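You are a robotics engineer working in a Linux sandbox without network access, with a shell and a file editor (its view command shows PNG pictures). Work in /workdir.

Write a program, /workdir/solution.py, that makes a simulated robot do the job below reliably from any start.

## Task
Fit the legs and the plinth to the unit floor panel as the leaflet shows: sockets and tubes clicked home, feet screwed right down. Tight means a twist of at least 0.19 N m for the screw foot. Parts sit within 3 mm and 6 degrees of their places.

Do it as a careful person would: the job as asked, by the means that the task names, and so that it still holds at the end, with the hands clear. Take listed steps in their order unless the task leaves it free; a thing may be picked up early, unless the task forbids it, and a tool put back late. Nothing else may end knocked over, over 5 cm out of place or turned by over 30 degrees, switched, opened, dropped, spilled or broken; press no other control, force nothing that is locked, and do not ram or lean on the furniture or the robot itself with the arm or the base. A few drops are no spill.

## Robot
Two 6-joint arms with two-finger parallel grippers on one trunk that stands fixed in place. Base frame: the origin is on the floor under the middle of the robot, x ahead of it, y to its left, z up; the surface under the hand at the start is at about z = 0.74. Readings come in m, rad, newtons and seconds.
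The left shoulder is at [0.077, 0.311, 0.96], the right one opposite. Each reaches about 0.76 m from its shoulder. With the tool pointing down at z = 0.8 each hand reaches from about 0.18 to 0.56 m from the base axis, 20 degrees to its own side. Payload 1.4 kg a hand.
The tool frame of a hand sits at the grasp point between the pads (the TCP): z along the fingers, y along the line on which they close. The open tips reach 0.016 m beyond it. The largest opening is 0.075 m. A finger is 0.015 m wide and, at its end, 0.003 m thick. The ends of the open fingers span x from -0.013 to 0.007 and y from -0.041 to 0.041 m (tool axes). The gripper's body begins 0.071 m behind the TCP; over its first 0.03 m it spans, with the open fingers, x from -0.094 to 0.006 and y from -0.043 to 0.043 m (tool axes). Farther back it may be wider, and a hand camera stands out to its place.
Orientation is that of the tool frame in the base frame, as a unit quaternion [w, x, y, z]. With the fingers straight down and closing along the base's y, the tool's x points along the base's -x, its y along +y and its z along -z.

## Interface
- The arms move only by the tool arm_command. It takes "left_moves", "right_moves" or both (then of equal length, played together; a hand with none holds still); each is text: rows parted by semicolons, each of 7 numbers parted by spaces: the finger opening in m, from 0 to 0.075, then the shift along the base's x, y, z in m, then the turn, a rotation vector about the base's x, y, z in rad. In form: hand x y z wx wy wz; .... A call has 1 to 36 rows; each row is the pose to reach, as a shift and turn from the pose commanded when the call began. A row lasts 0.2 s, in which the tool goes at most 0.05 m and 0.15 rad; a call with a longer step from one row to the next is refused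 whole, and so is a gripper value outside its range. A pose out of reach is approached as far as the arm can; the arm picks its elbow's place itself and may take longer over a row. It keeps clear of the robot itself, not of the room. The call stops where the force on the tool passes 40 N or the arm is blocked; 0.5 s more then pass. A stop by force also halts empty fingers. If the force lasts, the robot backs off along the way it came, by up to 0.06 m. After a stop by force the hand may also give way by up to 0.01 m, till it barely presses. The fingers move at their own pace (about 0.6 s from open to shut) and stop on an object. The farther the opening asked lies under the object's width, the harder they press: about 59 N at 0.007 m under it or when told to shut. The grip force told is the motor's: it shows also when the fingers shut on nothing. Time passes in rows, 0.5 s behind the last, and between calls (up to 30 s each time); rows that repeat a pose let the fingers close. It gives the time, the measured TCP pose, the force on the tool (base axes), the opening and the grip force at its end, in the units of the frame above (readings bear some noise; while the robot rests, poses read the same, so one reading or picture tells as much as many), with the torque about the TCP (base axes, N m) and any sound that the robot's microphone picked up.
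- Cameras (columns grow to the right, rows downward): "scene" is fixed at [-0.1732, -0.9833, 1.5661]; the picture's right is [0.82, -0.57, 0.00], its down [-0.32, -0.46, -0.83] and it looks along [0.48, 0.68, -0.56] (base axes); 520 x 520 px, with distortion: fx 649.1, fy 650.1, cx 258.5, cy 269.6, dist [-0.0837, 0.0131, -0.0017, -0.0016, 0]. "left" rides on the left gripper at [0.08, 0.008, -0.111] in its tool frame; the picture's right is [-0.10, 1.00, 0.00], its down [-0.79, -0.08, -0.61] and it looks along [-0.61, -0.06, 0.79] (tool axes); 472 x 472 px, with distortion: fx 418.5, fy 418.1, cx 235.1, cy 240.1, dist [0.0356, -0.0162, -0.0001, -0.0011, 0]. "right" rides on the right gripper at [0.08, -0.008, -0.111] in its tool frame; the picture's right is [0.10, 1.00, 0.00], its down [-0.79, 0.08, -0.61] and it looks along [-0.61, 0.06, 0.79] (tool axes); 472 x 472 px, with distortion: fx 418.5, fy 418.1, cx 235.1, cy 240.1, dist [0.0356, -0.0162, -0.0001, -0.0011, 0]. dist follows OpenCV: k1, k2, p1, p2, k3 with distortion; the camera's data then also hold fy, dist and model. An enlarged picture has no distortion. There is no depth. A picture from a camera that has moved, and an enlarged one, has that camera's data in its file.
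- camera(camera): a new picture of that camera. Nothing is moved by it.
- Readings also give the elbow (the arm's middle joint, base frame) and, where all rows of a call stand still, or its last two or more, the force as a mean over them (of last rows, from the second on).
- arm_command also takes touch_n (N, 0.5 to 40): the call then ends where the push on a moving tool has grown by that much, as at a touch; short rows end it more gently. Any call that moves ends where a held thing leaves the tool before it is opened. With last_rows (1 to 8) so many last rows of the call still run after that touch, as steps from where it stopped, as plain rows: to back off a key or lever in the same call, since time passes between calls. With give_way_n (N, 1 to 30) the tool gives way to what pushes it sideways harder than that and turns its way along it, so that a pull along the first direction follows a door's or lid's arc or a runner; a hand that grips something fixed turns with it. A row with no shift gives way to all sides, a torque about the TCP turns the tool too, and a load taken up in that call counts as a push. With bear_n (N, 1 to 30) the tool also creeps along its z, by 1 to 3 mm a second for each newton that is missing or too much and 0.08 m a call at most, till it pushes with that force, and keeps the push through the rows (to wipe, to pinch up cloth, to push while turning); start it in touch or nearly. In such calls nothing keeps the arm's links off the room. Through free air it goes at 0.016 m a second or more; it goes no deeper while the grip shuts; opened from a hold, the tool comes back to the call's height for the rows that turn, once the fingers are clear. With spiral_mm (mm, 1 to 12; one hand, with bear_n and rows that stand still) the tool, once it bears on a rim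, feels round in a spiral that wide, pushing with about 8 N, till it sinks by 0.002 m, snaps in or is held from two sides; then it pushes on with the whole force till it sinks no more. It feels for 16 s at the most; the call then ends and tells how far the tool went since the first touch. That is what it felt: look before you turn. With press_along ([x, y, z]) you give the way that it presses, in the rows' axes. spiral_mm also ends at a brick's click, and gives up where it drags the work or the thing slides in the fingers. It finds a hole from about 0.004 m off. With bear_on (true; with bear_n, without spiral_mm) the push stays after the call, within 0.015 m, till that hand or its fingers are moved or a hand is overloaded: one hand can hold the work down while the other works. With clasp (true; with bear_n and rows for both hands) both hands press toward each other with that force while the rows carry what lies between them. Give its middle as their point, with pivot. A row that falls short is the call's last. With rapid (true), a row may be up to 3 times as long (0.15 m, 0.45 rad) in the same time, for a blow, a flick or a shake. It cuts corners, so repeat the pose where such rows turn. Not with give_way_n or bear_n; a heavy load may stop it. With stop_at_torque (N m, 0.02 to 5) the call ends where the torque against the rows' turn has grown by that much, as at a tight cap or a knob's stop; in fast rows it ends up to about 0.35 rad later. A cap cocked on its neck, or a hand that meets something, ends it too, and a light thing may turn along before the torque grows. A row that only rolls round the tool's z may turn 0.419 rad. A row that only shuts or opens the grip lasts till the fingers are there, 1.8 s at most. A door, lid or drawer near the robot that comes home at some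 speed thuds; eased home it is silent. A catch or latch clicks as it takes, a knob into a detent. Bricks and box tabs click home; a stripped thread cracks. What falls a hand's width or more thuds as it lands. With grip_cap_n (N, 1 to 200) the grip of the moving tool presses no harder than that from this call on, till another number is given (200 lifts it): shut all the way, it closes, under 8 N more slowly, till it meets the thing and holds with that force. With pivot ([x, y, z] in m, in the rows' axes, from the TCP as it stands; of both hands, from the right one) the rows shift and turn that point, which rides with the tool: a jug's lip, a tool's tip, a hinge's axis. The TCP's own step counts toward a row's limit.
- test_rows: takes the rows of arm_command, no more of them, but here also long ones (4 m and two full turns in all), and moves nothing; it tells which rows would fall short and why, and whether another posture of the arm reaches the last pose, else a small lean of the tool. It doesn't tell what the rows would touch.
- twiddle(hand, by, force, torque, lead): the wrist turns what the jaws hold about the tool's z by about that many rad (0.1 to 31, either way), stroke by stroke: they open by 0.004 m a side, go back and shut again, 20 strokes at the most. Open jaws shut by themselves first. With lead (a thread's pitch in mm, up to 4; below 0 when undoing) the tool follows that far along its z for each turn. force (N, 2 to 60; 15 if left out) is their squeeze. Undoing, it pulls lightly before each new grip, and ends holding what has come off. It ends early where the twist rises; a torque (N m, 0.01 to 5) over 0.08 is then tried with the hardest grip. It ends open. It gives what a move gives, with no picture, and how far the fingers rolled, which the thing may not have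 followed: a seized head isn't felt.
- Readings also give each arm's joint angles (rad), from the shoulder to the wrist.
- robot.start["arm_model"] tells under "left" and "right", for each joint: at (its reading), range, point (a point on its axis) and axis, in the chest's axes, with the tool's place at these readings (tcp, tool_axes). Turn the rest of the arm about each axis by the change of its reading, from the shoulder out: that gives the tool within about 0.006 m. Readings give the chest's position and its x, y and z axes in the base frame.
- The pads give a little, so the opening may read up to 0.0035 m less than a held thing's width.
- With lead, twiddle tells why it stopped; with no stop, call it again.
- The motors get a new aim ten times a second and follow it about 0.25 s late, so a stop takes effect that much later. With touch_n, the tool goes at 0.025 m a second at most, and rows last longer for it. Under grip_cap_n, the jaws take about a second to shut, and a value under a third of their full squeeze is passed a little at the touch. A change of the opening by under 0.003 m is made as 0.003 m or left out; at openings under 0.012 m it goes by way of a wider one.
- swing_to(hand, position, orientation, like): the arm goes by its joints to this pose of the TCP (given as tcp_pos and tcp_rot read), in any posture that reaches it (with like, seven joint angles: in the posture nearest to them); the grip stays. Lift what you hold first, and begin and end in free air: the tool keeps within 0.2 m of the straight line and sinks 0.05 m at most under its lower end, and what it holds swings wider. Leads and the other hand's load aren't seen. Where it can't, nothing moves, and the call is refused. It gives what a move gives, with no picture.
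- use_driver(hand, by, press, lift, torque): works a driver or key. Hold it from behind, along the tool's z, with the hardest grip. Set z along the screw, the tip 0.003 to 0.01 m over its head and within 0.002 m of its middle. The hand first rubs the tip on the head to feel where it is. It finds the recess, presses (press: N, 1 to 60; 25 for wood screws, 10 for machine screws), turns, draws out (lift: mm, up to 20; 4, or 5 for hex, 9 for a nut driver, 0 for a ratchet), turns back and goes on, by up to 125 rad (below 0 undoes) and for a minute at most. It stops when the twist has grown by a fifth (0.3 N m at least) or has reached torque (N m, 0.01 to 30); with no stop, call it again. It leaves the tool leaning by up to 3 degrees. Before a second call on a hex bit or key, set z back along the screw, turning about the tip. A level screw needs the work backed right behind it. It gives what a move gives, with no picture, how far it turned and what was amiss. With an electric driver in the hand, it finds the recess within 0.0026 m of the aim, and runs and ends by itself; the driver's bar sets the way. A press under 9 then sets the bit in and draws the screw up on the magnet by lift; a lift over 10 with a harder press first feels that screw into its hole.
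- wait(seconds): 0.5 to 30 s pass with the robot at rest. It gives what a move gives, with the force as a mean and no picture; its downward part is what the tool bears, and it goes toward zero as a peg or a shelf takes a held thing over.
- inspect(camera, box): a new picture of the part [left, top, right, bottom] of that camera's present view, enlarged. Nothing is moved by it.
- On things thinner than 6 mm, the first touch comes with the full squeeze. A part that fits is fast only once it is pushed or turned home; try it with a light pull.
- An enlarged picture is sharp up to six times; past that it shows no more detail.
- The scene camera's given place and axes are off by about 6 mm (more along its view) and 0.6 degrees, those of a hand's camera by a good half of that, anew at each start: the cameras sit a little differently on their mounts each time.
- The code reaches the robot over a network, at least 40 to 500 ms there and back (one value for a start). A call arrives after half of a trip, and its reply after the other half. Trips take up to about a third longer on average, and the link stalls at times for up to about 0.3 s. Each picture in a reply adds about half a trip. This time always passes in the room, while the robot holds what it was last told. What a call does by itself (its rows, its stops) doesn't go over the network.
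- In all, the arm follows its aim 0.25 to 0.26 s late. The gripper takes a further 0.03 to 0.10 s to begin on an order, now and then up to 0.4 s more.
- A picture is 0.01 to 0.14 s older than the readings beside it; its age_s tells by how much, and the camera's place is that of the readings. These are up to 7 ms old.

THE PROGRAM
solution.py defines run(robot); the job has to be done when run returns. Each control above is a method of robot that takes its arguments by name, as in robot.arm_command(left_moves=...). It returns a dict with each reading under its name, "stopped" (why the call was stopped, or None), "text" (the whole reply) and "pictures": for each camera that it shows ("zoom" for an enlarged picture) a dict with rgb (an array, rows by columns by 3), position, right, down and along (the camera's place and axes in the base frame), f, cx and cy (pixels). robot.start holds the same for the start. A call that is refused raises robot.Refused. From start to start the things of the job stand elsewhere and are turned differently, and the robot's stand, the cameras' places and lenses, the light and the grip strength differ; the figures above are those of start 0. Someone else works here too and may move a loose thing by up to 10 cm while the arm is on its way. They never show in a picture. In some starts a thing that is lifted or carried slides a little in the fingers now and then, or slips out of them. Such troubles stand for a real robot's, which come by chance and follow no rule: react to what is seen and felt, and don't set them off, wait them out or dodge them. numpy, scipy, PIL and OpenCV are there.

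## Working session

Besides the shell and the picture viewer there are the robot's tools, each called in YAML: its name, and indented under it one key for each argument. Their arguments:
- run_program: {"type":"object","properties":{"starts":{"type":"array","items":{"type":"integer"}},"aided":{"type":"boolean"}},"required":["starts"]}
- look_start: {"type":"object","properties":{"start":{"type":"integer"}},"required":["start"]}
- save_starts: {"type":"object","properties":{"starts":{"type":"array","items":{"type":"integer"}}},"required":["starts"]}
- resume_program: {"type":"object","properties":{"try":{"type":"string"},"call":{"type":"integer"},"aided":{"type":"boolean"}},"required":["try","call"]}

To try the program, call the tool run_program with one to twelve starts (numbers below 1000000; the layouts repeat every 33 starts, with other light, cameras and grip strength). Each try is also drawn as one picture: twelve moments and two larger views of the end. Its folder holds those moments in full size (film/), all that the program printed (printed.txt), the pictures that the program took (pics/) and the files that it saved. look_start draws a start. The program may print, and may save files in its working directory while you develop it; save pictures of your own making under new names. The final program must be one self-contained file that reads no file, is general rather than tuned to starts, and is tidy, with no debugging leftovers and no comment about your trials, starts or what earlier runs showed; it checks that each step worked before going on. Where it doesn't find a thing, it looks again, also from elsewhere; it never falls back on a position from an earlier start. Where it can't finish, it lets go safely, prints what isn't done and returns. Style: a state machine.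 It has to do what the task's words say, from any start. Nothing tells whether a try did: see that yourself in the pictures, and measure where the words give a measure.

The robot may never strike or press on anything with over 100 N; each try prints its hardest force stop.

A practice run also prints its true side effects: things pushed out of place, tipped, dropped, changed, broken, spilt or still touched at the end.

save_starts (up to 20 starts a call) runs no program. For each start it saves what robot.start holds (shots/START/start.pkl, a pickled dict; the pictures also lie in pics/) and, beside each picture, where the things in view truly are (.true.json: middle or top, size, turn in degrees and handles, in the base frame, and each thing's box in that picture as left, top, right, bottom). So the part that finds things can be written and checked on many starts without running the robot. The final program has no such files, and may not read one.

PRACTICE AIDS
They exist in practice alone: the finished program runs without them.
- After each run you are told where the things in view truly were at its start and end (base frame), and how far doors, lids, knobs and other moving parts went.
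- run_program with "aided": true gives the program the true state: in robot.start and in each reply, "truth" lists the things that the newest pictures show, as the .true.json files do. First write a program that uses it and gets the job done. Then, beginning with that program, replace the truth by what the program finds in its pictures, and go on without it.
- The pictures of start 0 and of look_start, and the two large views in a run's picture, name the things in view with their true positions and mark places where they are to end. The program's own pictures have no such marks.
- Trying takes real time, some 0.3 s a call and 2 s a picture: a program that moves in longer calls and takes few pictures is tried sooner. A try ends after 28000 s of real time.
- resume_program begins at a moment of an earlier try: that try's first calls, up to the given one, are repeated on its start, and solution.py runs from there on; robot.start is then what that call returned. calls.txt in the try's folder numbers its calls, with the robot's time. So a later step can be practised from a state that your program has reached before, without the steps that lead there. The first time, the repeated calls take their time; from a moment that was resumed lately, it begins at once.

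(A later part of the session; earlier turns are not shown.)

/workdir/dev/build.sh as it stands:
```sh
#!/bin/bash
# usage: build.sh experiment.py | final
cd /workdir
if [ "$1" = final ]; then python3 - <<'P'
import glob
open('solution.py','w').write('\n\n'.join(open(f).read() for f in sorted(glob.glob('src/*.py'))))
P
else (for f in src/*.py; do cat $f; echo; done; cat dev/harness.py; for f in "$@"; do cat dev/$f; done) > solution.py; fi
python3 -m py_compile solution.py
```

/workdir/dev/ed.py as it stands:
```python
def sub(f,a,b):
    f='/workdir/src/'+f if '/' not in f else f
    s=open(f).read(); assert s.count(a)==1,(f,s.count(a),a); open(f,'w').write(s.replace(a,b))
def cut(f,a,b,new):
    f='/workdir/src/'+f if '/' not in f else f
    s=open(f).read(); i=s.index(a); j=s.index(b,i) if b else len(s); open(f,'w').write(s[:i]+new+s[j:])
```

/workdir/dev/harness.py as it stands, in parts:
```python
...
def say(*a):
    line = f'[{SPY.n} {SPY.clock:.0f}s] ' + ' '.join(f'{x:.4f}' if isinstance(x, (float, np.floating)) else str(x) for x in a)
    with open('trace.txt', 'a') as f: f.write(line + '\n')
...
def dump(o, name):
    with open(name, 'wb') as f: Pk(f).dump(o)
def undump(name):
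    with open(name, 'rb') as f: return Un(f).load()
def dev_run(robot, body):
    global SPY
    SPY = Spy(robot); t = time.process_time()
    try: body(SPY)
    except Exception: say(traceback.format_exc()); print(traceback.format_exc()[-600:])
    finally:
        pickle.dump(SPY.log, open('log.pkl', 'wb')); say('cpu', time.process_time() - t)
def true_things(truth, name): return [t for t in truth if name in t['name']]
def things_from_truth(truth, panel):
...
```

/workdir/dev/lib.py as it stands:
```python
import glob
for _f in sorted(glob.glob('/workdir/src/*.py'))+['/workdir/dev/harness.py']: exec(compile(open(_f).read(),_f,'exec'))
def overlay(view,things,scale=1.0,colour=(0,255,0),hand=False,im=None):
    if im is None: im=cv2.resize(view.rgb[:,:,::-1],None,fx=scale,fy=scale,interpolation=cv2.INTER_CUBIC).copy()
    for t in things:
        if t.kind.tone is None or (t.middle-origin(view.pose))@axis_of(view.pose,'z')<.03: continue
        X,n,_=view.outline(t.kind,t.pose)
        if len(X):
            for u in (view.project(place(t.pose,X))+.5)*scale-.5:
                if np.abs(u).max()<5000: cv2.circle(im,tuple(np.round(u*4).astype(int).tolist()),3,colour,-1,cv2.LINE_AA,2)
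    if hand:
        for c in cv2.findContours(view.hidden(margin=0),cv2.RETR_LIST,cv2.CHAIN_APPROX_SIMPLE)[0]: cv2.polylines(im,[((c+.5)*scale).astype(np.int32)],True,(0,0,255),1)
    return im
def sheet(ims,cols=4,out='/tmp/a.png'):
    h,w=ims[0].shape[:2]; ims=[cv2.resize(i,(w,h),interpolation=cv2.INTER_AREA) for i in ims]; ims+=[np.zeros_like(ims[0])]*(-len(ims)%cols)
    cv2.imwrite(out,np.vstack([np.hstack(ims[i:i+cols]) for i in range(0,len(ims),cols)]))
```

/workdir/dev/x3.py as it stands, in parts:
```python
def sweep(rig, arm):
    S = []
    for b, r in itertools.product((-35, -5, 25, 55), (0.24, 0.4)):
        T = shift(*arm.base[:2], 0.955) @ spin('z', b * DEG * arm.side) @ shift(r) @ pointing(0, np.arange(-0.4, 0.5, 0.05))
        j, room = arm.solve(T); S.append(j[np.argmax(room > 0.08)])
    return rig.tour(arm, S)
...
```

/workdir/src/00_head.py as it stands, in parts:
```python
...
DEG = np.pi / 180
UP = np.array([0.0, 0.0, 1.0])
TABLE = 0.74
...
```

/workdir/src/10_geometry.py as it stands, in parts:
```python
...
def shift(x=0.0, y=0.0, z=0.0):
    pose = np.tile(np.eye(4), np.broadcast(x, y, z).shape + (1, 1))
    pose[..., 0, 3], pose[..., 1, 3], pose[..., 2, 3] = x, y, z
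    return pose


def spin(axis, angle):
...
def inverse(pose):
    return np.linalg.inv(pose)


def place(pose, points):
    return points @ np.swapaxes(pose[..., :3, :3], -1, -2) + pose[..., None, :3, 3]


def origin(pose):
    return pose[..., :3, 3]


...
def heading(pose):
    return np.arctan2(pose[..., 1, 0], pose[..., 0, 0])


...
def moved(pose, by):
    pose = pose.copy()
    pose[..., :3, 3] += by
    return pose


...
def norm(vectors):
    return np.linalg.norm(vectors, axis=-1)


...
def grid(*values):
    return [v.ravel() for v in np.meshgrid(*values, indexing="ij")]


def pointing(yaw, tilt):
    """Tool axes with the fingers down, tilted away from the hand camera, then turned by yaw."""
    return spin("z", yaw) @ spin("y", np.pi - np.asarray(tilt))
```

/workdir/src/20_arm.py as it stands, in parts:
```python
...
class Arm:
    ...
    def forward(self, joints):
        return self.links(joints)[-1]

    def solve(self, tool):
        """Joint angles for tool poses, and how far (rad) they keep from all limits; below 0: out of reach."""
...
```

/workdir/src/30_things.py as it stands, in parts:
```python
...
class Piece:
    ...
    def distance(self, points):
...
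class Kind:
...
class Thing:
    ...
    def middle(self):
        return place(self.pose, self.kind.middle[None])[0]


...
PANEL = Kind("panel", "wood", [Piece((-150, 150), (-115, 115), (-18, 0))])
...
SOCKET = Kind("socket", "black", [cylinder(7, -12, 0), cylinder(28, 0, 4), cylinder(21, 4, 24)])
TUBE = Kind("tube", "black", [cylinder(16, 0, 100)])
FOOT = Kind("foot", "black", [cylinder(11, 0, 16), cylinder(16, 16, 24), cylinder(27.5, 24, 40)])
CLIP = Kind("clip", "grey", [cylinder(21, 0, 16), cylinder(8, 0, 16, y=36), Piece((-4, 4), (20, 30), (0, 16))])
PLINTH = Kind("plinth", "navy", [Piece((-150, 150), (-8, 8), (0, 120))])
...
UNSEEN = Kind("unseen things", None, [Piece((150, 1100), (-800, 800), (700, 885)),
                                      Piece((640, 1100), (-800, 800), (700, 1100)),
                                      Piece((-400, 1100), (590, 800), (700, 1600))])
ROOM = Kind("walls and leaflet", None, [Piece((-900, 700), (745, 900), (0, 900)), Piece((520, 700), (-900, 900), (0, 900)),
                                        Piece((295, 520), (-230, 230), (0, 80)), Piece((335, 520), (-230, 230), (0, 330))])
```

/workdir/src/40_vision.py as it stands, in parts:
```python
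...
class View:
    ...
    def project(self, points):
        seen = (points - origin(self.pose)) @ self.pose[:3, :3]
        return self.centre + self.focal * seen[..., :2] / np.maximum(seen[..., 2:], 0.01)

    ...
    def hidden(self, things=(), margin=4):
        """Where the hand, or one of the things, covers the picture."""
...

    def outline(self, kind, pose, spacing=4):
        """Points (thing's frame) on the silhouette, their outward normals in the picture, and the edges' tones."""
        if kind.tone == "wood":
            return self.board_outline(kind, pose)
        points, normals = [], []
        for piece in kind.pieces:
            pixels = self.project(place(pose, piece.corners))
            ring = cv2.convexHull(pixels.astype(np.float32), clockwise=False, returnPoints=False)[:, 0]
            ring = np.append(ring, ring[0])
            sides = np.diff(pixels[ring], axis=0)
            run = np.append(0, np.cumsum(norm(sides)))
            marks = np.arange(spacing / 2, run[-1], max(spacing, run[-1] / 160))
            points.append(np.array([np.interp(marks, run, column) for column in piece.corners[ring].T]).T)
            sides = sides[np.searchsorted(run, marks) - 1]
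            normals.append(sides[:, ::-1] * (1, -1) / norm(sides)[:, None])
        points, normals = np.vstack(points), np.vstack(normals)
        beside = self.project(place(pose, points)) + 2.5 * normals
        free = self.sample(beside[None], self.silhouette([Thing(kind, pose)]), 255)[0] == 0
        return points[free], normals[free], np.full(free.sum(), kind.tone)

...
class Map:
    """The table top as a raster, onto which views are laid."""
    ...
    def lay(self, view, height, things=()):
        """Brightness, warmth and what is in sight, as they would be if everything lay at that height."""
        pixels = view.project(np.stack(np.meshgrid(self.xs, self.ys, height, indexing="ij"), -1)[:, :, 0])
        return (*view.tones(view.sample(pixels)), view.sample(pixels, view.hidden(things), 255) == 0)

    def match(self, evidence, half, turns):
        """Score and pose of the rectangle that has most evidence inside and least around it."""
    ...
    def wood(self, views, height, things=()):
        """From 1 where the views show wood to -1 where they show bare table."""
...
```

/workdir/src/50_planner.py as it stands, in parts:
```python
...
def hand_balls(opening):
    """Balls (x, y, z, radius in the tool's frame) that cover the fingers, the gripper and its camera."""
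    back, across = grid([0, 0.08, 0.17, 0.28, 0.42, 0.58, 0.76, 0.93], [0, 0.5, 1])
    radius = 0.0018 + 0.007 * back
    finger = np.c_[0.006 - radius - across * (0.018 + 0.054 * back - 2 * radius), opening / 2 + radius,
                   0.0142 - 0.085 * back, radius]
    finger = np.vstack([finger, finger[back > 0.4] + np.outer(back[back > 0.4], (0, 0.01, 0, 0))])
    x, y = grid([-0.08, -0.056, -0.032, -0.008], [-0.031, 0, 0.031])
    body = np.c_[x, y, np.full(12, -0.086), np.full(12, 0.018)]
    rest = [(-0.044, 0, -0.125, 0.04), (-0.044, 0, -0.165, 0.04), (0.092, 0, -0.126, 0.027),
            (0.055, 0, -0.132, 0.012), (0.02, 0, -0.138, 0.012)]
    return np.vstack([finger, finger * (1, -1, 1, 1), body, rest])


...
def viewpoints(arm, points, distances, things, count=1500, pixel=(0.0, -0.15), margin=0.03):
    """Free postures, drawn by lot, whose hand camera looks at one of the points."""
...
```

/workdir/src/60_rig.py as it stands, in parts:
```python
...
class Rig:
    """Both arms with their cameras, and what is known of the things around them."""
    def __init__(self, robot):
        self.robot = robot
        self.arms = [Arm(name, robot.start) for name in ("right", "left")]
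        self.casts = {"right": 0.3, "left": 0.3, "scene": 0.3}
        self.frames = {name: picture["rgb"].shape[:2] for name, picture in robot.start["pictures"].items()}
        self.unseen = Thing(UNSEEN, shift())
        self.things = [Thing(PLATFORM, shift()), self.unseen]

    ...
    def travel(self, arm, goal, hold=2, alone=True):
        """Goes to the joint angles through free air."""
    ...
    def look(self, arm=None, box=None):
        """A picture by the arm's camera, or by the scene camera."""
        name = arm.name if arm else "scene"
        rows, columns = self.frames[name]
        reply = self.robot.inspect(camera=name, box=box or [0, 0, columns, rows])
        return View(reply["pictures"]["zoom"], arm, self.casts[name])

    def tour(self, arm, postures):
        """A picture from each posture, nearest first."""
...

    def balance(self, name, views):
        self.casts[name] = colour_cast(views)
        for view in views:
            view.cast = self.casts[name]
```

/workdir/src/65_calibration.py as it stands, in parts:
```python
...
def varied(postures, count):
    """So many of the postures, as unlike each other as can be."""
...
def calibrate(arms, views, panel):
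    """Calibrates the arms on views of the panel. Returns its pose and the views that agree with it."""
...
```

View /tmp/a.png

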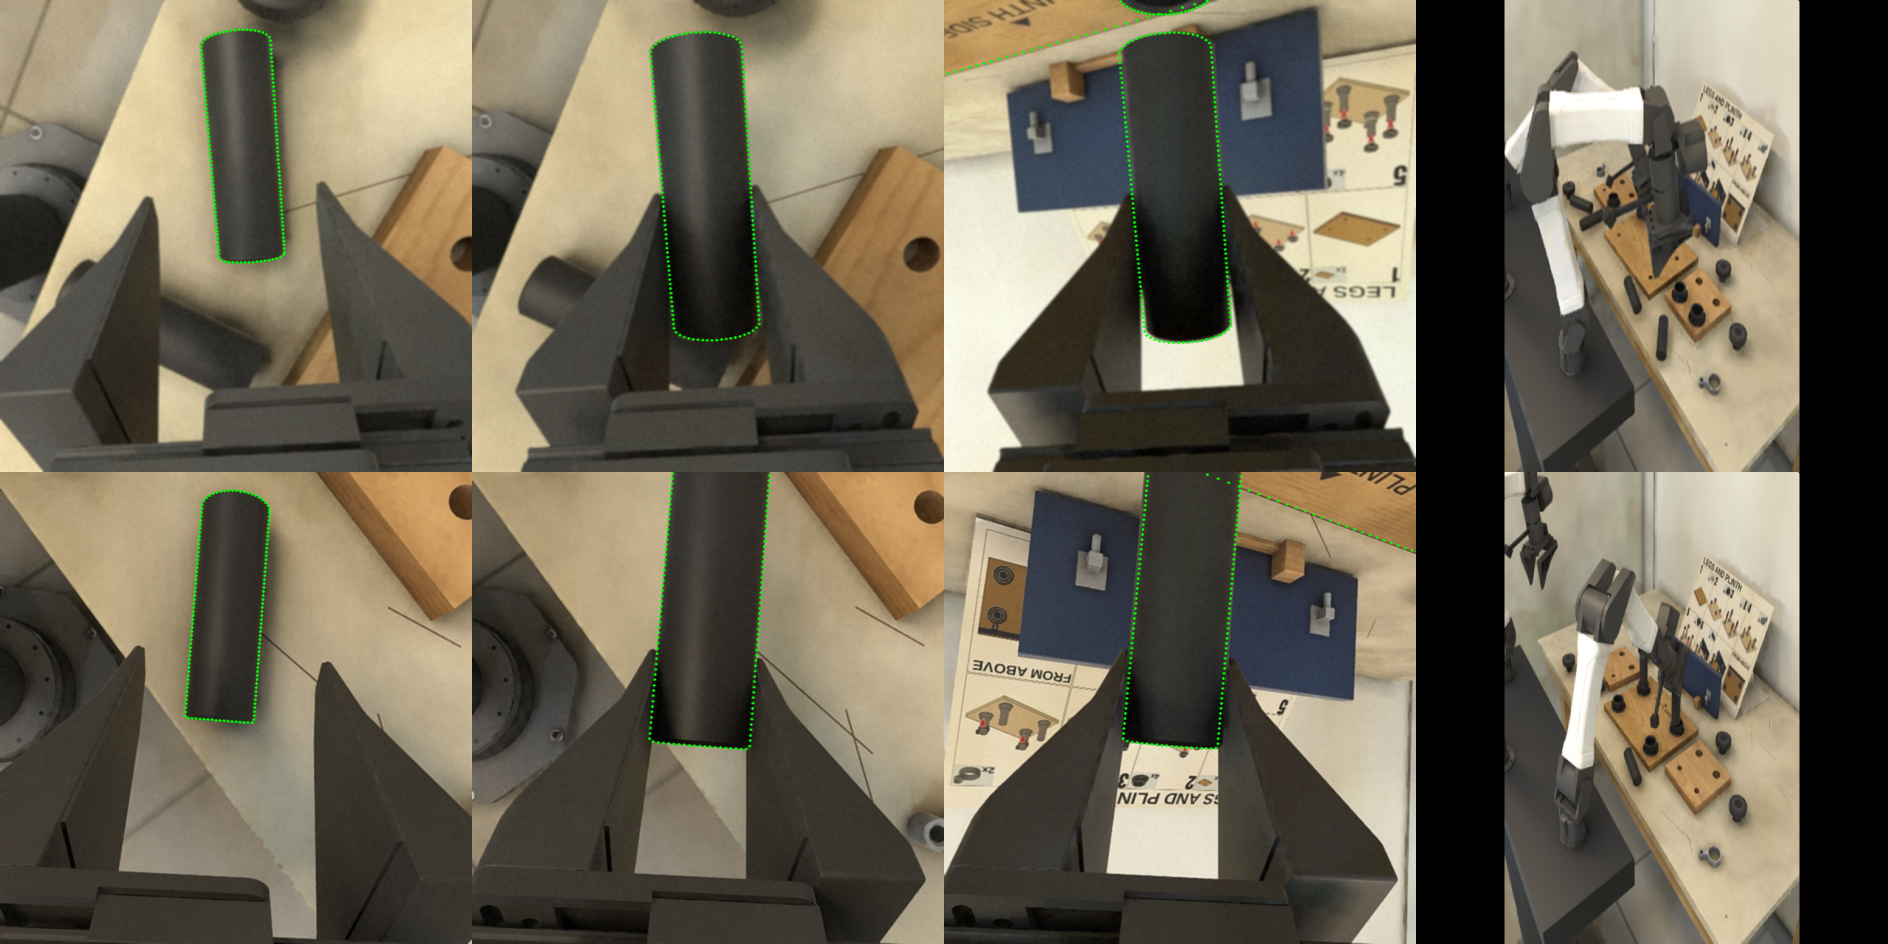

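```bash
cd /workdir
python3 - <<'E'
import sys; sys.path.insert(0,'dev')
from ed import *
f='50_planner.py'
sub(f,"np.full(12, -0.086), np.full(12, 0.018)]","np.full(12, -0.086), np.full(12, 0.022)]")
f='60_rig.py'
sub(f,"    def balance(",'''    def sweep(self, arm):
        """Pictures of the table ahead of the arm, from heights that are safe whatever stands there."""
        postures = []
        for bearing, out in itertools.product((-40, -10, 20), (0.24, 0.4)):
            tools = (shift(*arm.base[:2], 0.955) @ spin("z", bearing * DEG * arm.side) @ shift(out)
                     @ pointing(0, np.arange(-0.4, 0.5, 0.05)))
            joints, room = arm.solve(tools)
            postures.append(joints[np.argmax(room > 0.08)])
        return self.tour(arm, postures)

    def cover(self, points, views, times, farthest=0.55):
        """More pictures, until each of the points has been seen from so many sides, if it can be."""
        options = [(view.arm, None, view.pose, view) for view in views]
        for arm in self.arms:
            sample = [view for view in self.views if view.arm is arm][0]
            near = points[norm(points - arm.base) < 0.85]
            postures = viewpoints(arm, near, (0.22, farthest - 0.05), self.things, margin=0.015)[:250] if len(near) else []
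            options += [(arm, joints, arm.forward(joints) @ arm.mount, sample) for joints in postures]
        rays = np.array([points - origin(pose) for _, _, pose, _ in options])
        solid = [thing for thing in self.things if thing.kind in (PLINTH, TUBE)]
        seen = np.array([sample.would_show(pose, points, solid) for _, _, pose, sample in options]) & (norm(rays) < farthest)
        rays, fresh, counts, chosen = rays / norm(rays)[..., None], seen.copy(), np.zeros(len(points)), []
        for turn in range(len(views) + 20):
            gains = fresh @ np.maximum(times - counts, 0)
            best = turn if turn < len(views) else int(np.argmax(gains))
            if turn >= len(views):
                if gains[best] <= 0.015 * len(points):
                    break
                chosen.append(options[best])
            counts += fresh[best]
            fresh &= ~(seen[best] & (np.sum(rays * rays[best], -1) > np.cos(15 * DEG)))
        return [view for arm in self.arms for view in self.tour(arm, [joints for own, joints, _, _ in chosen if own is arm])]

    def balance(''')
sub(f,"        self.unseen = ","        self.views = []\n        self.unseen = ")
f='40_vision.py'
sub(f,"    def outline(self",'''    def would_show(self, pose, points, things):
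        """Which points a picture like this one would show from another camera pose, with the things in the way."""
        pixels = self.project(place(self.pose @ inverse(pose), points))
        free = self.sample(pixels[None], self.hidden(margin=12), 255)[0] == 0
        free &= np.all((pixels > 15) & (pixels < self.size - 15), 1)
        lines = points[free, None] + np.linspace(0.05, 0.6, 24)[:, None] * (origin(pose) - points[free, None])
        for thing in things:
            local = place(inverse(thing.pose), lines.reshape(-1, 3)).reshape(lines.shape)
            clear = np.min([piece.distance(local) for piece in thing.kind.pieces], 0).min(1) > 0.008
            free[free], lines = clear, lines[clear]
        return free

    def outline(self''')
f='30_things.py'
E
cat > dev/x9.py <<'E'
def body(robot):
    rig = Rig(robot); views = rig.views
    for arm in rig.arms:
        arm.opening = 0.012; own = rig.sweep(arm); rig.balance(arm.name, own); views += own
    table = Map(0.005)
    score, pose = table.match(table.wood(views, TABLE + 0.018), PANEL.pieces[0].half[:2], np.arange(0, 180, 4) * DEG)
    panel = moved(pose, (TABLE + 0.018) * UP)
    say('panel', score, origin(panel), heading(panel) / DEG, rig.casts)
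    for arm in rig.arms[::-1]:
        pts = origin(panel) + np.array([(x, y, 0) for x in (-0.03, 0.02) for y in (-0.05, 0, 0.05)])
        P = viewpoints(arm, pts, (0.26, 0.42), rig.things, 3000, margin=0.012)
        views += rig.tour(arm, varied(P, 12))
    panel, errors = calibrate(rig.arms, views, panel)
    say('cal', origin(panel), heading(panel) / DEG, len(errors), np.median(errors).round(1))
    rig.unseen.kind = Kind('unseen', None, UNSEEN.pieces[:2]); rig.things += [Thing(ROOM, shift(*origin(panel)[:2], TABLE)), Thing(PANEL, panel)]
    x, y = grid(np.arange(-0.18, 0.33, 0.04), np.arange(-0.6, 0.61, 0.04)); pts = np.c_[x, y, 0 * x] + origin(panel)
    more = rig.cover(pts, views, 4); views += more; say('more', len(more))
    truth = {}
    for r in [robot.start] + [l[2] for l in robot.log]:
        for t in r.get('truth') or []: truth[t['name'], tuple(np.round(t['centre'], 2))] = t
    say(true_things(truth.values(), 'panel'), len(truth))
    dump((rig, panel, list(truth.values()), robot.n), 'cal.pkl')
def run(robot): dev_run(robot, body)
E
dev/build.sh x9.py; df -h /workdir | tail -1
```

```text
/dev/vda        252G  1.9G   80G   3% /
```

run_program:
  starts: [0,4,7,11,12,15,19]
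  aided: true

```text
start 0: the program ran to its end; ended at 187 s after 116 calls; force stops 0; side effects: none; picture: runs/020_start0/film.png
truly, at the start (base frame, m): unit floor panel middle [0.501, -0.015, 0.749], turned -88.0 degrees; plinth clip middle [0.542, 0.445, 0.748], turned -51.0 degrees; plinth clip middle [0.399, -0.47, 0.748], turned 49.0 degrees; short navy plinth middle [0.702, -0.009, 0.805], turned -85.0 degrees; leg socket middle [0.483, 0.308, 0.768], turned -93.0 degrees; leg tube middle [0.37, 0.21, 0.756], turned 180.0 degrees; screw foot middle [0.657, 0.243, 0.76], turned 87.0 degrees; leg socket middle [0.472, -0.235, 0.768], turned -90.0 degrees; leg tube middle [0.346, -0.135, 0.756], turned -103.0 degrees; screw foot middle [0.539, -0.442, 0.76], turned -22.0 degrees; leg socket middle [0.479, 0.22, 0.768], turned -93.0 degrees; leg tube middle [0.369, 0.306, 0.756], turned -60.0 degrees; screw foot middle [0.35, 0.388, 0.76], turned -84.0 degrees; leg socket middle [0.472, -0.323, 0.768], turned -90.0 degrees; leg tube middle [0.352, -0.299, 0.756], turned -131.0 degrees; screw foot middle [0.651, -0.26, 0.76], turned -146.0 degrees
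truly, at the end (base frame, m): unit floor panel middle [0.501, -0.015, 0.749], turned -88.0 degrees; plinth clip middle [0.542, 0.445, 0.748], turned -51.0 degrees; plinth clip middle [0.399, -0.47, 0.748], turned 49.0 degrees; short navy plinth middle [0.702, -0.009, 0.805], turned -85.0 degrees; leg socket middle [0.483, 0.308, 0.768], turned -93.0 degrees; leg tube middle [0.37, 0.21, 0.756], turned 180.0 degrees; screw foot middle [0.657, 0.243, 0.76], turned 87.0 degrees; leg socket middle [0.472, -0.235, 0.768], turned -90.0 degrees; leg tube middle [0.346, -0.135, 0.756], turned -103.0 degrees; screw foot middle [0.539, -0.442, 0.76], turned -22.0 degrees; leg socket middle [0.479, 0.22, 0.768], turned -93.0 degrees; leg tube middle [0.369, 0.306, 0.756], turned -60.0 degrees; screw foot middle [0.35, 0.388, 0.76], turned -84.0 degrees; leg socket middle [0.472, -0.323, 0.768], turned -90.0 degrees; leg tube middle [0.352, -0.299, 0.756], turned -131.0 degrees; screw foot middle [0.651, -0.26, 0.76], turned -146.0 degrees

start 4: the program ran to its end; ended at 178 s after 116 calls; force stops 0; side effects: none; picture: runs/020_start4/film.png
truly, at the start (base frame, m): unit floor panel middle [0.505, 0.037, 0.749], turned -90.0 degrees; plinth clip middle [0.34, 0.175, 0.748], turned 177.0 degrees; plinth clip middle [0.388, -0.404, 0.748], turned -138.0 degrees; short navy plinth middle [0.664, 0.025, 0.805], turned -90.0 degrees; leg socket middle [0.65, 0.392, 0.758], turned -177.0 degrees; leg tube middle [0.398, 0.244, 0.79], turned -79.0 degrees; screw foot middle [0.779, 0.306, 0.76], turned 58.0 degrees; leg socket middle [0.481, -0.171, 0.768], turned -90.0 degrees; leg tube middle [0.402, -0.206, 0.756], turned 102.0 degrees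; screw foot middle [0.688, -0.198, 0.76], turned -15.0 degrees; leg socket middle [0.484, 0.263, 0.768], turned -87.0 degrees; leg tube middle [0.353, 0.339, 0.79], turned -94.0 degrees; screw foot middle [0.414, 0.454, 0.76], turned -121.0 degrees; leg socket middle [0.481, -0.259, 0.768], turned -90.0 degrees; leg tube middle [0.344, -0.317, 0.756], turned -142.0 degrees; screw foot middle [0.502, -0.359, 0.76], turned 116.0 degrees
truly, at the end (base frame, m): unit floor panel middle [0.505, 0.037, 0.749], turned -90.0 degrees; plinth clip middle [0.34, 0.175, 0.748], turned 177.0 degrees; plinth clip middle [0.388, -0.404, 0.748], turned -138.0 degrees; short navy plinth middle [0.664, 0.025, 0.805], turned -90.0 degrees; leg socket middle [0.65, 0.392, 0.758], turned -177.0 degrees; leg tube middle [0.398, 0.244, 0.79], turned -79.0 degrees; screw foot middle [0.779, 0.306, 0.76], turned 58.0 degrees; leg socket middle [0.481, -0.171, 0.768], turned -90.0 degrees; leg tube middle [0.402, -0.206, 0.756], turned 102.0 degrees; screw foot middle [0.688, -0.198, 0.76], turned -15.0 degrees; leg socket middle [0.484, 0.263, 0.768], turned -87.0 degrees; leg tube middle [0.353, 0.339, 0.79], turned -94.0 degrees; screw foot middle [0.414, 0.454, 0.76], turned -121.0 degrees; leg socket middle [0.481, -0.259, 0.768], turned -90.0 degrees; leg tube middle [0.344, -0.317, 0.756], turned -142.0 degrees; screw foot middle [0.502, -0.359, 0.76], turned 116.0 degrees

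start 7: the program ran to its end; ended at 197 s after 116 calls; force stops 0; side effects: none; picture: runs/020_start7/film.png
truly, at the start (base frame, m): unit floor panel middle [0.445, 0.0, 0.749], turned -90.0 degrees; plinth clip middle [0.351, 0.474, 0.748], turned 56.0 degrees; plinth clip middle [0.445, -0.442, 0.748], turned 84.0 degrees; short navy plinth middle [0.641, -0.009, 0.805], turned -95.0 degrees; leg socket middle [0.374, 0.348, 0.759], turned 160.0 degrees; leg tube middle [0.269, 0.145, 0.756], turned 69.0 degrees; leg tube middle [0.276, -0.186, 0.756], turned -89.0 degrees; screw foot middle [0.624, -0.225, 0.76], turned 21.0 degrees; leg socket middle [0.375, 0.206, 0.768], turned -89.0 degrees; leg tube middle [0.289, 0.328, 0.756], turned 87.0 degrees; screw foot middle [0.646, 0.251, 0.76], turned 104.0 degrees; leg socket middle [0.433, -0.291, 0.768], turned -92.0 degrees; leg tube middle [0.328, -0.287, 0.756], turned -94.0 degrees; screw foot middle [0.358, -0.48, 0.76], turned -18.0 degrees; leg parts holder middle [0.418, 0.251, 0.751], turned -89.0 degrees; leg parts holder middle [0.478, -0.248, 0.751], turned -92.0 degrees
truly, at the end (base frame, m): unit floor panel middle [0.445, 0.0, 0.749], turned -90.0 degrees; plinth clip middle [0.351, 0.474, 0.748], turned 56.0 degrees; plinth clip middle [0.445, -0.442, 0.748], turned 84.0 degrees; short navy plinth middle [0.641, -0.009, 0.805], turned -95.0 degrees; leg socket middle [0.374, 0.348, 0.759], turned 160.0 degrees; leg tube middle [0.269, 0.145, 0.756], turned 69.0 degrees; screw foot middle [0.511, 0.402, 0.76], turned 33.0 degrees; leg socket middle [0.436, -0.203, 0.768], turned -92.0 degrees; leg tube middle [0.276, -0.186, 0.756], turned -89.0 degrees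; screw foot middle [0.624, -0.225, 0.76], turned 21.0 degrees; leg socket middle [0.375, 0.206, 0.768], turned -89.0 degrees; leg tube middle [0.289, 0.328, 0.756], turned 87.0 degrees; screw foot middle [0.646, 0.251, 0.76], turned 104.0 degrees; leg socket middle [0.433, -0.291, 0.768], turned -92.0 degrees; leg tube middle [0.328, -0.287, 0.756], turned -94.0 degrees; screw foot middle [0.358, -0.48, 0.76], turned -18.0 degrees

start 11: the program ran to its end; ended at 233 s after 116 calls; force stops 0; side effects: none; picture: runs/020_start11/film.png
truly, at the start (base frame, m): unit floor panel middle [0.407, -0.161, 0.749], turned -91.0 degrees; plinth clip middle [0.331, 0.275, 0.748], turned -173.0 degrees; plinth clip middle [0.261, -0.587, 0.748], turned 156.0 degrees; short navy plinth middle [0.646, -0.17, 0.805], turned -90.0 degrees; leg socket middle [0.457, 0.29, 0.758], turned -60.0 degrees; leg tube middle [0.291, 0.067, 0.79], turned -104.0 degrees; screw foot middle [0.361, 0.151, 0.76], turned -46.0 degrees; leg socket middle [0.431, -0.371, 0.768], turned -90.0 degrees; leg tube middle [0.352, -0.397, 0.79], turned -96.0 degrees; screw foot middle [0.588, -0.357, 0.76], turned 19.0 degrees; leg socket middle [0.431, 0.071, 0.768], turned -90.0 degrees; leg tube middle [0.297, 0.169, 0.756], turned 139.0 degrees; screw foot middle [0.623, 0.068, 0.76], turned 124.0 degrees; leg socket middle [0.351, -0.589, 0.758], turned 156.0 degrees; leg tube middle [0.289, -0.418, 0.756], turned -66.0 degrees; screw foot middle [0.663, -0.513, 0.76], turned -165.0 degrees
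truly, at the end (base frame, m): unit floor panel middle [0.407, -0.161, 0.749], turned -91.0 degrees; plinth clip middle [0.331, 0.275, 0.748], turned -173.0 degrees; plinth clip middle [0.261, -0.587, 0.748], turned 156.0 degrees; short navy plinth middle [0.646, -0.17, 0.805], turned -90.0 degrees; leg socket middle [0.457, 0.29, 0.758], turned -60.0 degrees; leg tube middle [0.291, 0.067, 0.79], turned -104.0 degrees; screw foot middle [0.361, 0.151, 0.76], turned -46.0 degrees; leg socket middle [0.431, -0.371, 0.768], turned -90.0 degrees; leg tube middle [0.352, -0.397, 0.79], turned -96.0 degrees; screw foot middle [0.588, -0.357, 0.76], turned 19.0 degrees; leg socket middle [0.431, 0.071, 0.768], turned -90.0 degrees; leg tube middle [0.297, 0.169, 0.756], turned 139.0 degrees; screw foot middle [0.623, 0.068, 0.76], turned 124.0 degrees; leg socket middle [0.351, -0.589, 0.758], turned 156.0 degrees; leg tube middle [0.289, -0.418, 0.756], turned -66.0 degrees; screw foot middle [0.663, -0.513, 0.76], turned -165.0 degrees

start 12: the program ran to its end; ended at 174 s after 116 calls; force stops 0; side effects: none; picture: runs/020_start12/film.png
truly, at the start (base frame, m): unit floor panel middle [0.463, -0.045, 0.749], turned -6.0 degrees; plinth clip middle [0.496, -0.476, 0.748], turned 151.0 degrees; short navy plinth middle [0.672, -0.074, 0.805], turned -89.0 degrees; leg socket middle [0.495, 0.256, 0.768], turned -90.0 degrees; leg tube middle [0.366, 0.152, 0.756], turned 124.0 degrees; leg socket middle [0.481, -0.271, 0.768], turned -90.0 degrees; leg tube middle [0.388, -0.239, 0.756], turned -125.0 degrees; screw foot middle [0.569, -0.271, 0.766], turned -90.0 degrees; leg socket middle [0.494, 0.168, 0.768], turned -90.0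 degrees; leg tube middle [0.383, 0.228, 0.756], turned 134.0 degrees; screw foot middle [0.738, 0.128, 0.76], turned 101.0 degrees; leg socket middle [0.378, -0.428, 0.758], turned -111.0 degrees; leg tube middle [0.386, -0.332, 0.79], turned -79.0 degrees; screw foot middle [0.681, -0.316, 0.76], turned 20.0 degrees; leg parts holder middle [0.539, 0.211, 0.751], turned -90.0 degrees; leg parts holder middle [0.525, -0.315, 0.751], turned -90.0 degrees
truly, at the end (base frame, m): unit floor panel middle [0.463, -0.045, 0.749], turned -6.0 degrees; plinth clip middle [0.351, 0.398, 0.748], turned 27.0 degrees; plinth clip middle [0.496, -0.476, 0.748], turned 151.0 degrees; short navy plinth middle [0.672, -0.074, 0.805], turned -89.0 degrees; leg socket middle [0.495, 0.256, 0.768], turned -90.0 degrees; leg tube middle [0.366, 0.152, 0.756], turned 124.0 degrees; screw foot middle [0.442, 0.369, 0.76], turned 0.0 degrees; leg socket middle [0.481, -0.271, 0.768], turned -90.0 degrees; leg tube middle [0.388, -0.239, 0.756], turned -125.0 degrees; screw foot middle [0.569, -0.271, 0.766], turned -90.0 degrees; leg socket middle [0.494, 0.168, 0.768], turned -90.0 degrees; leg tube middle [0.383, 0.228, 0.756], turned 134.0 degrees; screw foot middle [0.738, 0.128, 0.76], turned 101.0 degrees; leg socket middle [0.378, -0.428, 0.758], turned -111.0 degrees; leg tube middle [0.386, -0.332, 0.79], turned -79.0 degrees; screw foot middle [0.681, -0.316, 0.76], turned 20.0 degrees

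start 15: the program ran to its end; ended at 211 s after 116 calls; force stops 0; side effects: none; picture: runs/020_start15/film.png
truly, at the start (base frame, m): unit floor panel middle [0.495, -0.1, 0.749], turned -90.0 degrees; plinth clip middle [0.47, -0.524, 0.748], turned 94.0 degrees; short navy plinth middle [0.758, -0.09, 0.8], turned -86.0 degrees; leg socket middle [0.502, 0.291, 0.758], turned 89.0 degrees; leg tube middle [0.352, 0.111, 0.756], turned 38.0 degrees; screw foot middle [0.605, 0.321, 0.76], turned -165.0 degrees; leg socket middle [0.48, -0.321, 0.768], turned -90.0 degrees; leg tube middle [0.323, -0.166, 0.756], turned 83.0 degrees; screw foot middle [0.386, -0.442, 0.76], turned -84.0 degrees; leg socket middle [0.427, 0.11, 0.759], turned 4.0 degrees; leg tube middle [0.41, 0.251, 0.756], turned 71.0 degrees; screw foot middle [0.675, 0.151, 0.76], turned 148.0 degrees; leg socket middle [0.48, -0.409, 0.768], turned -90.0 degrees; leg tube middle [0.34, -0.333, 0.756], turned 120.0 degrees; screw foot middle [0.681, -0.418, 0.76], turned 61.0 degrees; leg parts holder middle [0.525, 0.165, 0.751], turned -90.0 degrees
truly, at the end (base frame, m): unit floor panel middle [0.495, -0.1, 0.749], turned -90.0 degrees; plinth clip middle [0.39, 0.401, 0.748], turned 53.0 degrees; plinth clip middle [0.47, -0.524, 0.748], turned 94.0 degrees; short navy plinth middle [0.758, -0.09, 0.8], turned -86.0 degrees; leg socket middle [0.502, 0.291, 0.758], turned 89.0 degrees; leg tube middle [0.352, 0.111, 0.756], turned 38.0 degrees; screw foot middle [0.605, 0.321, 0.76], turned -165.0 degrees; leg socket middle [0.48, -0.321, 0.768], turned -90.0 degrees; leg tube middle [0.323, -0.166, 0.756], turned 83.0 degrees; screw foot middle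 [0.386, -0.442, 0.76], turned -84.0 degrees; leg socket middle [0.427, 0.11, 0.759], turned 4.0 degrees; leg tube middle [0.41, 0.251, 0.756], turned 71.0 degrees; screw foot middle [0.675, 0.151, 0.76], turned 148.0 degrees; leg socket middle [0.48, -0.409, 0.768], turned -90.0 degrees; leg tube middle [0.34, -0.333, 0.756], turned 120.0 degrees; screw foot middle [0.681, -0.418, 0.76], turned 61.0 degrees

start 19: the program ran to its end; ended at 158 s after 116 calls; force stops 0; side effects: none; picture: runs/020_start19/film.png
truly, at the start (base frame, m): unit floor panel middle [0.545, -0.05, 0.749], turned -90.0 degrees; plinth clip middle [0.558, 0.403, 0.748], turned 74.0 degrees; short navy plinth middle [0.711, -0.035, 0.805], turned -85.0 degrees; leg socket middle [0.54, 0.312, 0.759], turned -170.0 degrees; leg tube middle [0.443, 0.139, 0.79], turned 169.0 degrees; screw foot middle [0.748, 0.226, 0.76], turned 138.0 degrees; leg socket middle [0.54, -0.254, 0.768], turned -91.0 degrees; leg tube middle [0.386, -0.212, 0.756], turned 93.0 degrees; screw foot middle [0.792, -0.301, 0.76], turned -13.0 degrees; leg socket middle [0.531, 0.171, 0.768], turned -90.0 degrees; leg tube middle [0.397, 0.243, 0.756], turned 71.0 degrees; screw foot middle [0.38, -0.034, 0.76], turned -74.0 degrees; leg socket middle [0.54, -0.504, 0.758], turned 61.0 degrees; leg tube middle [0.411, -0.371, 0.756], turned 69.0 degrees; screw foot middle [0.454, -0.255, 0.76], turned 80.0 degrees; leg parts holder middle [0.583, -0.298, 0.751], turned -91.0 degrees
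truly, at the end (base frame, m): unit floor panel middle [0.545, -0.05, 0.749], turned -90.0 degrees; plinth clip middle [0.558, 0.403, 0.748], turned 74.0 degrees; plinth clip middle [0.415, -0.537, 0.748], turned -121.0 degrees; short navy plinth middle [0.711, -0.035, 0.805], turned -85.0 degrees; leg socket middle [0.54, 0.312, 0.759], turned -170.0 degrees; leg tube middle [0.443, 0.139, 0.79], turned 169.0 degrees; screw foot middle [0.748, 0.226, 0.76], turned 138.0 degrees; leg socket middle [0.54, -0.254, 0.768], turned -91.0 degrees; leg tube middle [0.386, -0.212, 0.756], turned 93.0 degrees; screw foot middle [0.792, -0.301, 0.76], turned -13.0 degrees; leg socket middle [0.531, 0.171, 0.768], turned -90.0 degrees; leg tube middle [0.397, 0.243, 0.756], turned 71.0 degrees; screw foot middle [0.38, -0.034, 0.76], turned -74.0 degrees; leg socket middle [0.54, -0.504, 0.758], turned 61.0 degrees; leg tube middle [0.411, -0.371, 0.756], turned 69.0 degrees; screw foot middle [0.454, -0.255, 0.76], turned 80.0 degrees
```

```bash
cd /workdir; for d in runs/020*; do echo $d; cut -c1-220 $d/trace.txt; done
```

```text
runs/020_start0
[26 35s] panel 0.8421 [ 0.485 -0.01   0.758] 92.0000 {'right': 0.31000000000000055, 'left': 0.30000000000000054, 'scene': 0.3}
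[75 114s] cal [ 0.505  -0.0207  0.758 ] -88.8146 28 2.1000
[116 187s] more 20
[116 187s] [{'name': 'unit floor panel', 'centre': [0.501, -0.015, 0.749], 'size': [0.3, 0.23, 0.018], 'yaw': -88.0, 'tilt': 0, 'foot_top_z': [0.74, 0.758]}] 16
[116 187s] cpu 8.5532
runs/020_start11
[26 43s] panel 0.8753 [ 0.4   -0.16   0.758] 88.0000 {'right': 0.3600000000000006, 'left': 0.3700000000000006, 'scene': 0.3}
[75 142s] cal [ 0.4109 -0.1607  0.758 ] -90.9805 30 2.1000
[116 232s] more 20
[116 232s] [{'name': 'unit floor panel', 'centre': [0.407, -0.161, 0.749], 'size': [0.3, 0.23, 0.018], 'yaw': -91.0, 'tilt': 0, 'foot_top_z': [0.74, 0.758]}] 16
[116 232s] cpu 9.1123
runs/020_start12
[26 33s] panel 0.6917 [ 0.455 -0.03   0.758] 172.0000 {'right': 0.33000000000000057, 'left': 0.2800000000000005, 'scene': 0.3}
[75 108s] cal [ 0.4689 -0.0574  0.758 ] -7.2290 28 2.0000
[116 174s] more 20
[116 174s] [{'name': 'unit floor panel', 'centre': [0.463, -0.045, 0.749], 'size': [0.3, 0.23, 0.018], 'yaw': -6.0, 'tilt': 0, 'foot_top_z': [0.74, 0.758]}] 19
[116 174s] cpu 8.6618
runs/020_start15
[26 42s] panel 0.8435 [ 0.47  -0.095  0.758] 88.0000 {'right': 0.3400000000000006, 'left': 0.3900000000000006, 'scene': 0.3}
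[75 129s] cal [ 0.5071 -0.1008  0.758 ] -90.0912 27 2.2000
[116 210s] more 20
[116 210s] [{'name': 'unit floor panel', 'centre': [0.495, -0.1, 0.749], 'size': [0.3, 0.23, 0.018], 'yaw': -90.0, 'tilt': 0, 'foot_top_z': [0.74, 0.758]}] 19
[116 210s] cpu 8.2389
runs/020_start19
[26 30s] panel 0.7425 [ 0.53  -0.05   0.758] 92.0000 {'right': 0.3700000000000006, 'left': 0.3700000000000006, 'scene': 0.3}
[75 93s] cal [ 0.5511 -0.0501  0.758 ] -89.9819 28 1.8000
[116 158s] more 20
[116 158s] [{'name': 'unit floor panel', 'centre': [0.545, -0.05, 0.749], 'size': [0.3, 0.23, 0.018], 'yaw': -90.0, 'tilt': 0, 'foot_top_z': [0.74, 0.758]}] 19
[116 158s] cpu 8.4286
runs/020_start4
[26 33s] panel 0.7058 [0.49  0.025 0.758] 92.0000 {'right': 0.2500000000000005, 'left': 0.31000000000000055, 'scene': 0.3}
[75 108s] cal [0.5086 0.0349 0.758 ] -90.4906 26 1.6000
[116 177s] more 20
[116 177s] [{'name': 'unit floor panel', 'centre': [0.505, 0.037, 0.749], 'size': [0.3, 0.23, 0.018], 'yaw': -90.0, 'tilt': 0, 'foot_top_z': [0.74, 0.758]}] 16
[116 177s] cpu 8.5726
runs/020_start7
[26 36s] panel 0.7539 [0.455 0.005 0.758] 92.0000 {'right': 0.2800000000000005, 'left': 0.2700000000000005, 'scene': 0.3}
[75 116s] cal [ 0.4324 -0.0112  0.758 ] -91.7801 28 2.3000
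[116 196s] more 20
[116 196s] [{'name': 'unit floor panel', 'centre': [0.445, 0.0, 0.749], 'size': [0.3, 0.23, 0.018], 'yaw': -90.0, 'tilt': 0, 'foot_top_z': [0.74, 0.758]}] 19
[116 196s] cpu 8.6508
```

```bash
cd /workdir
cat > /tmp/v.py <<'E'
exec(open('/workdir/dev/lib.py').read())
ims=[]
for s in (11,12):
    rig,panel,truth,n=undump(f'runs/020_start{s}/cal.pkl'); m=Map(0.002); L=[];W=[]
    for v in rig.views:
        l,w,seen=m.lay(v,0.755,[rig.things[0]]); d=norm(np.stack(np.meshgrid(m.xs,m.ys,0.755,indexing='ij'),-1)[:,:,0]-origin(v.pose)); seen&=d<0.6
        L.append(np.where(seen,l,np.nan)); W.append(np.where(seen,w,np.nan))
    c=np.isfinite(L).sum(0); L=np.nan_to_num(np.nanmedian(L,0)); W=np.nan_to_num(np.nanmedian(W,0))
    ims+=[cv2.cvtColor(np.clip(L*220,0,255).astype(np.uint8),cv2.COLOR_GRAY2BGR), cv2.applyColorMap(np.clip(128+W*250,0,255).astype(np.uint8),cv2.COLORMAP_JET)]
    print(np.percentile(c[50:300,100:600],[1,10,50,90]))
sheet([i[::-1,::-1].copy() for i in ims],2)
E
python3 /tmp/v.py 2>/dev/null
```

```text
[ 3.  4.  8. 22.]
[ 3.  4.  9. 22.]
```

View /tmp/a.png

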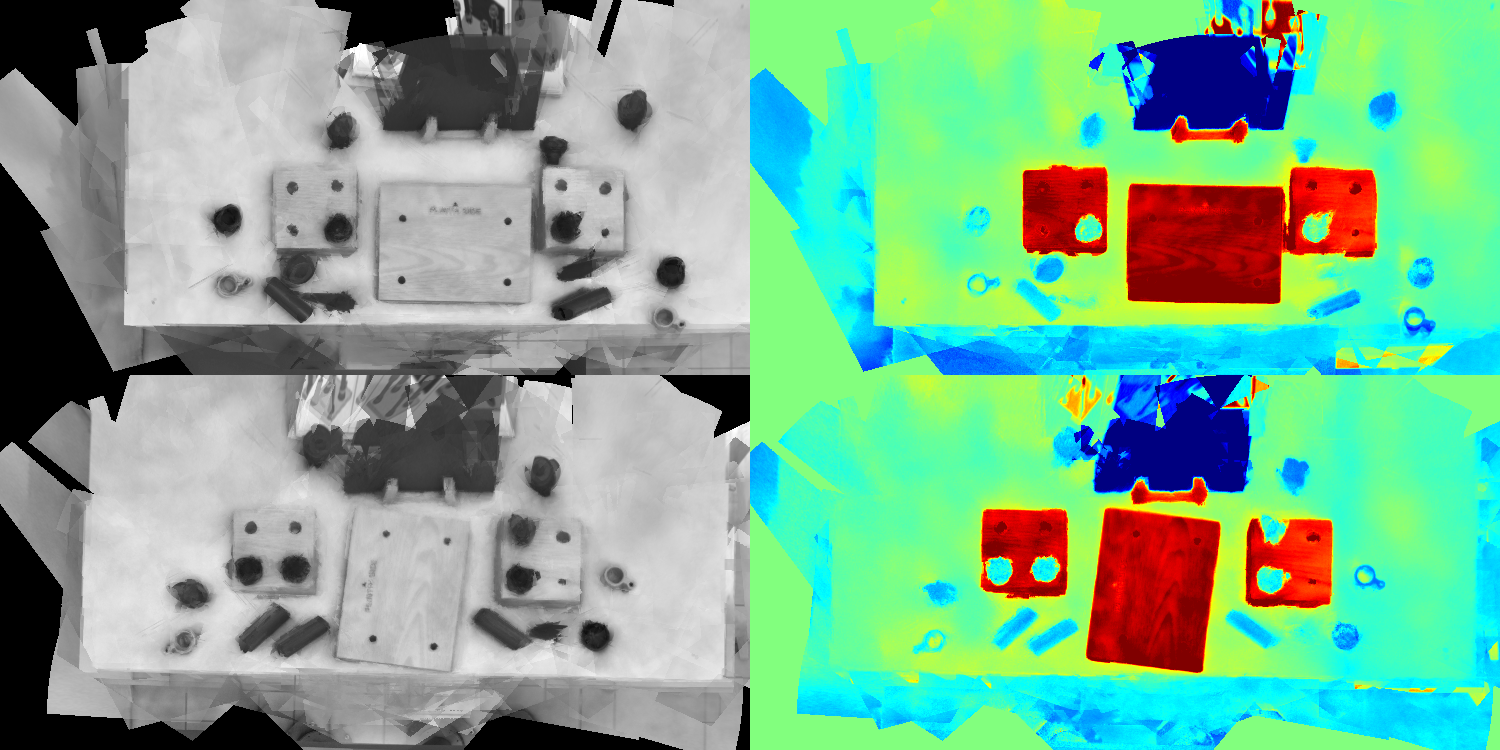

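```bash
cd /workdir; cat > dev/x10.py <<'E'
def zoom(rig, arm, point, size):
    v = rig.look(arm); c = v.project(point[None])[0]; h = size / 2 * v.focal / norm(point - origin(v.pose))
    box = [int(max(0, c[0] - h)), int(max(0, c[1] - h)), int(min(472, c[0] + h)), int(min(472, c[1] + h))]
    return rig.look(arm, box)
def body(robot):
    rig, panel, truth, robot.n0 = undump('/workdir/runs/020_start0/cal.pkl'); arm = rig.arms[0]
    things = things_from_truth(truth, panel); rig.things.remove(rig.unseen); rig.things += things; out = []
    near = lambda kind, x, y: min((t for t in things if t.kind is kind), key=lambda t: norm(t.middle[:2] - (x, y)))
    pl = near(PLINTH, 0, 0); tube = near(TUBE, 0.35, -0.135)
    for t, p, size, elev in ((near(FOOT, 0.65, -0.26), None, 0.08, 8), (near(FOOT, 0.65, -0.26), None, 0.08, 50), (near(CLIP, 0.4, -0.47), None, 0.09, 85), (near(CLIP, 0.4, -0.47), None, 0.09, 25),
                             (pl, place(pl.pose, np.array([[0.105, -0.015, 0.06]]))[0], 0.09, 0), (pl, place(pl.pose, np.array([[0.105, -0.015, 0.06]]))[0], 0.09, 60), (near(SOCKET, 0.47, -0.32), None, 0.075, 65), (pl, None, 0.36, 15)):
        p = t.middle if p is None else p
        P = viewpoints(arm, p, (0.17, 0.24) if size < 0.2 else (0.38, 0.42), rig.things, 20000, margin=0.012, pixel=(0, -0.3 if size < 0.2 else -0.2)); C = origin(arm.forward(P) @ arm.mount) - p
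        if len(P) == 0: continue
        e = np.arcsin(C[:, 2] / norm(C)) / DEG; i = np.argmin(np.abs(e - elev) + 5 * np.abs(P[:, 5])); rig.travel(arm, P[i]); out.append((zoom(rig, arm, p, size), t)); say(t.kind.name, e[i])
    dump(out, 'zooms.pkl')
def run(robot): dev_run(robot, body)
E
dev/build.sh x10.py
```

```text
(no output)
```

resume_program:
  try: "020_start0"
  call: 116

```text
start 0: the program ran to its end; ended at 227 s after 25 calls; force stops 0; side effects: none; picture: runs/021_start0/film.png
truly, at the start (base frame, m): unit floor panel middle [0.501, -0.015, 0.749], turned -88.0 degrees; plinth clip middle [0.542, 0.445, 0.748], turned -51.0 degrees; plinth clip middle [0.399, -0.47, 0.748], turned 49.0 degrees; short navy plinth middle [0.702, -0.009, 0.805], turned -85.0 degrees; leg socket middle [0.483, 0.308, 0.768], turned -93.0 degrees; leg tube middle [0.37, 0.21, 0.756], turned 180.0 degrees; screw foot middle [0.657, 0.243, 0.76], turned 87.0 degrees; leg socket middle [0.472, -0.235, 0.768], turned -90.0 degrees; leg tube middle [0.346, -0.135, 0.756], turned -103.0 degrees; screw foot middle [0.539, -0.442, 0.76], turned -22.0 degrees; leg socket middle [0.479, 0.22, 0.768], turned -93.0 degrees; leg tube middle [0.369, 0.306, 0.756], turned -60.0 degrees; screw foot middle [0.35, 0.388, 0.76], turned -84.0 degrees; leg socket middle [0.472, -0.323, 0.768], turned -90.0 degrees; leg tube middle [0.352, -0.299, 0.756], turned -131.0 degrees; screw foot middle [0.651, -0.26, 0.76], turned -146.0 degrees
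truly, at the end (base frame, m): unit floor panel middle [0.501, -0.015, 0.749], turned -88.0 degrees; plinth clip middle [0.542, 0.445, 0.748], turned -51.0 degrees; plinth clip middle [0.399, -0.47, 0.748], turned 49.0 degrees; short navy plinth middle [0.702, -0.009, 0.805], turned -85.0 degrees; leg socket middle [0.483, 0.308, 0.768], turned -93.0 degrees; leg tube middle [0.37, 0.21, 0.756], turned 180.0 degrees; screw foot middle [0.657, 0.243, 0.76], turned 87.0 degrees; leg socket middle [0.472, -0.235, 0.768], turned -90.0 degrees; leg tube middle [0.346, -0.135, 0.756], turned -103.0 degrees; screw foot middle [0.539, -0.442, 0.76], turned -22.0 degrees; leg socket middle [0.479, 0.22, 0.768], turned -93.0 degrees; leg tube middle [0.369, 0.306, 0.756], turned -60.0 degrees; screw foot middle [0.35, 0.388, 0.76], turned -84.0 degrees; leg socket middle [0.472, -0.323, 0.768], turned -90.0 degrees; leg tube middle [0.352, -0.299, 0.756], turned -131.0 degrees; screw foot middle [0.651, -0.26, 0.76], turned -146.0 degrees
```

```bash
cd /workdir; R=$(ls -d runs/0*|tail -1); cut -c1-220 $R/trace.txt; cat > /tmp/v.py <<E
exec(open('/workdir/dev/lib.py').read())
Z=undump('$R/zooms.pkl'); print([(v.rgb.shape,v.focal) for v,t in Z])
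sheet([(255*(v.rgb[::-1,::-1,::-1]/255.)**0.6).astype(np.uint8) for v,t in Z],4)
im=cv2.imread('/tmp/a.png'); cv2.imwrite('/tmp/a.png',cv2.resize(im,(1900,950),interpolation=cv2.INTER_AREA))
E
python3 /tmp/v.py
```

```text
[120 194s] foot 28.9043
[123 197s] foot 49.7115
[126 202s] clip 84.8297
[129 208s] clip 28.9043
[132 213s] plinth 28.9043
[135 217s] plinth 48.2301
[138 223s] socket 65.2447
[141 227s] plinth 23.5160
[141 227s] cpu 8.2297
[((472, 472, 3), 1310.4), ((472, 472, 3), 1455.1), ((472, 472, 3), 984.7), ((472, 472, 3), 1184.9), ((472, 472, 3), 1178.0), ((472, 472, 3), 1293.1), ((472, 472, 3), 1284.3), ((472, 472, 3), 539.2)]
```

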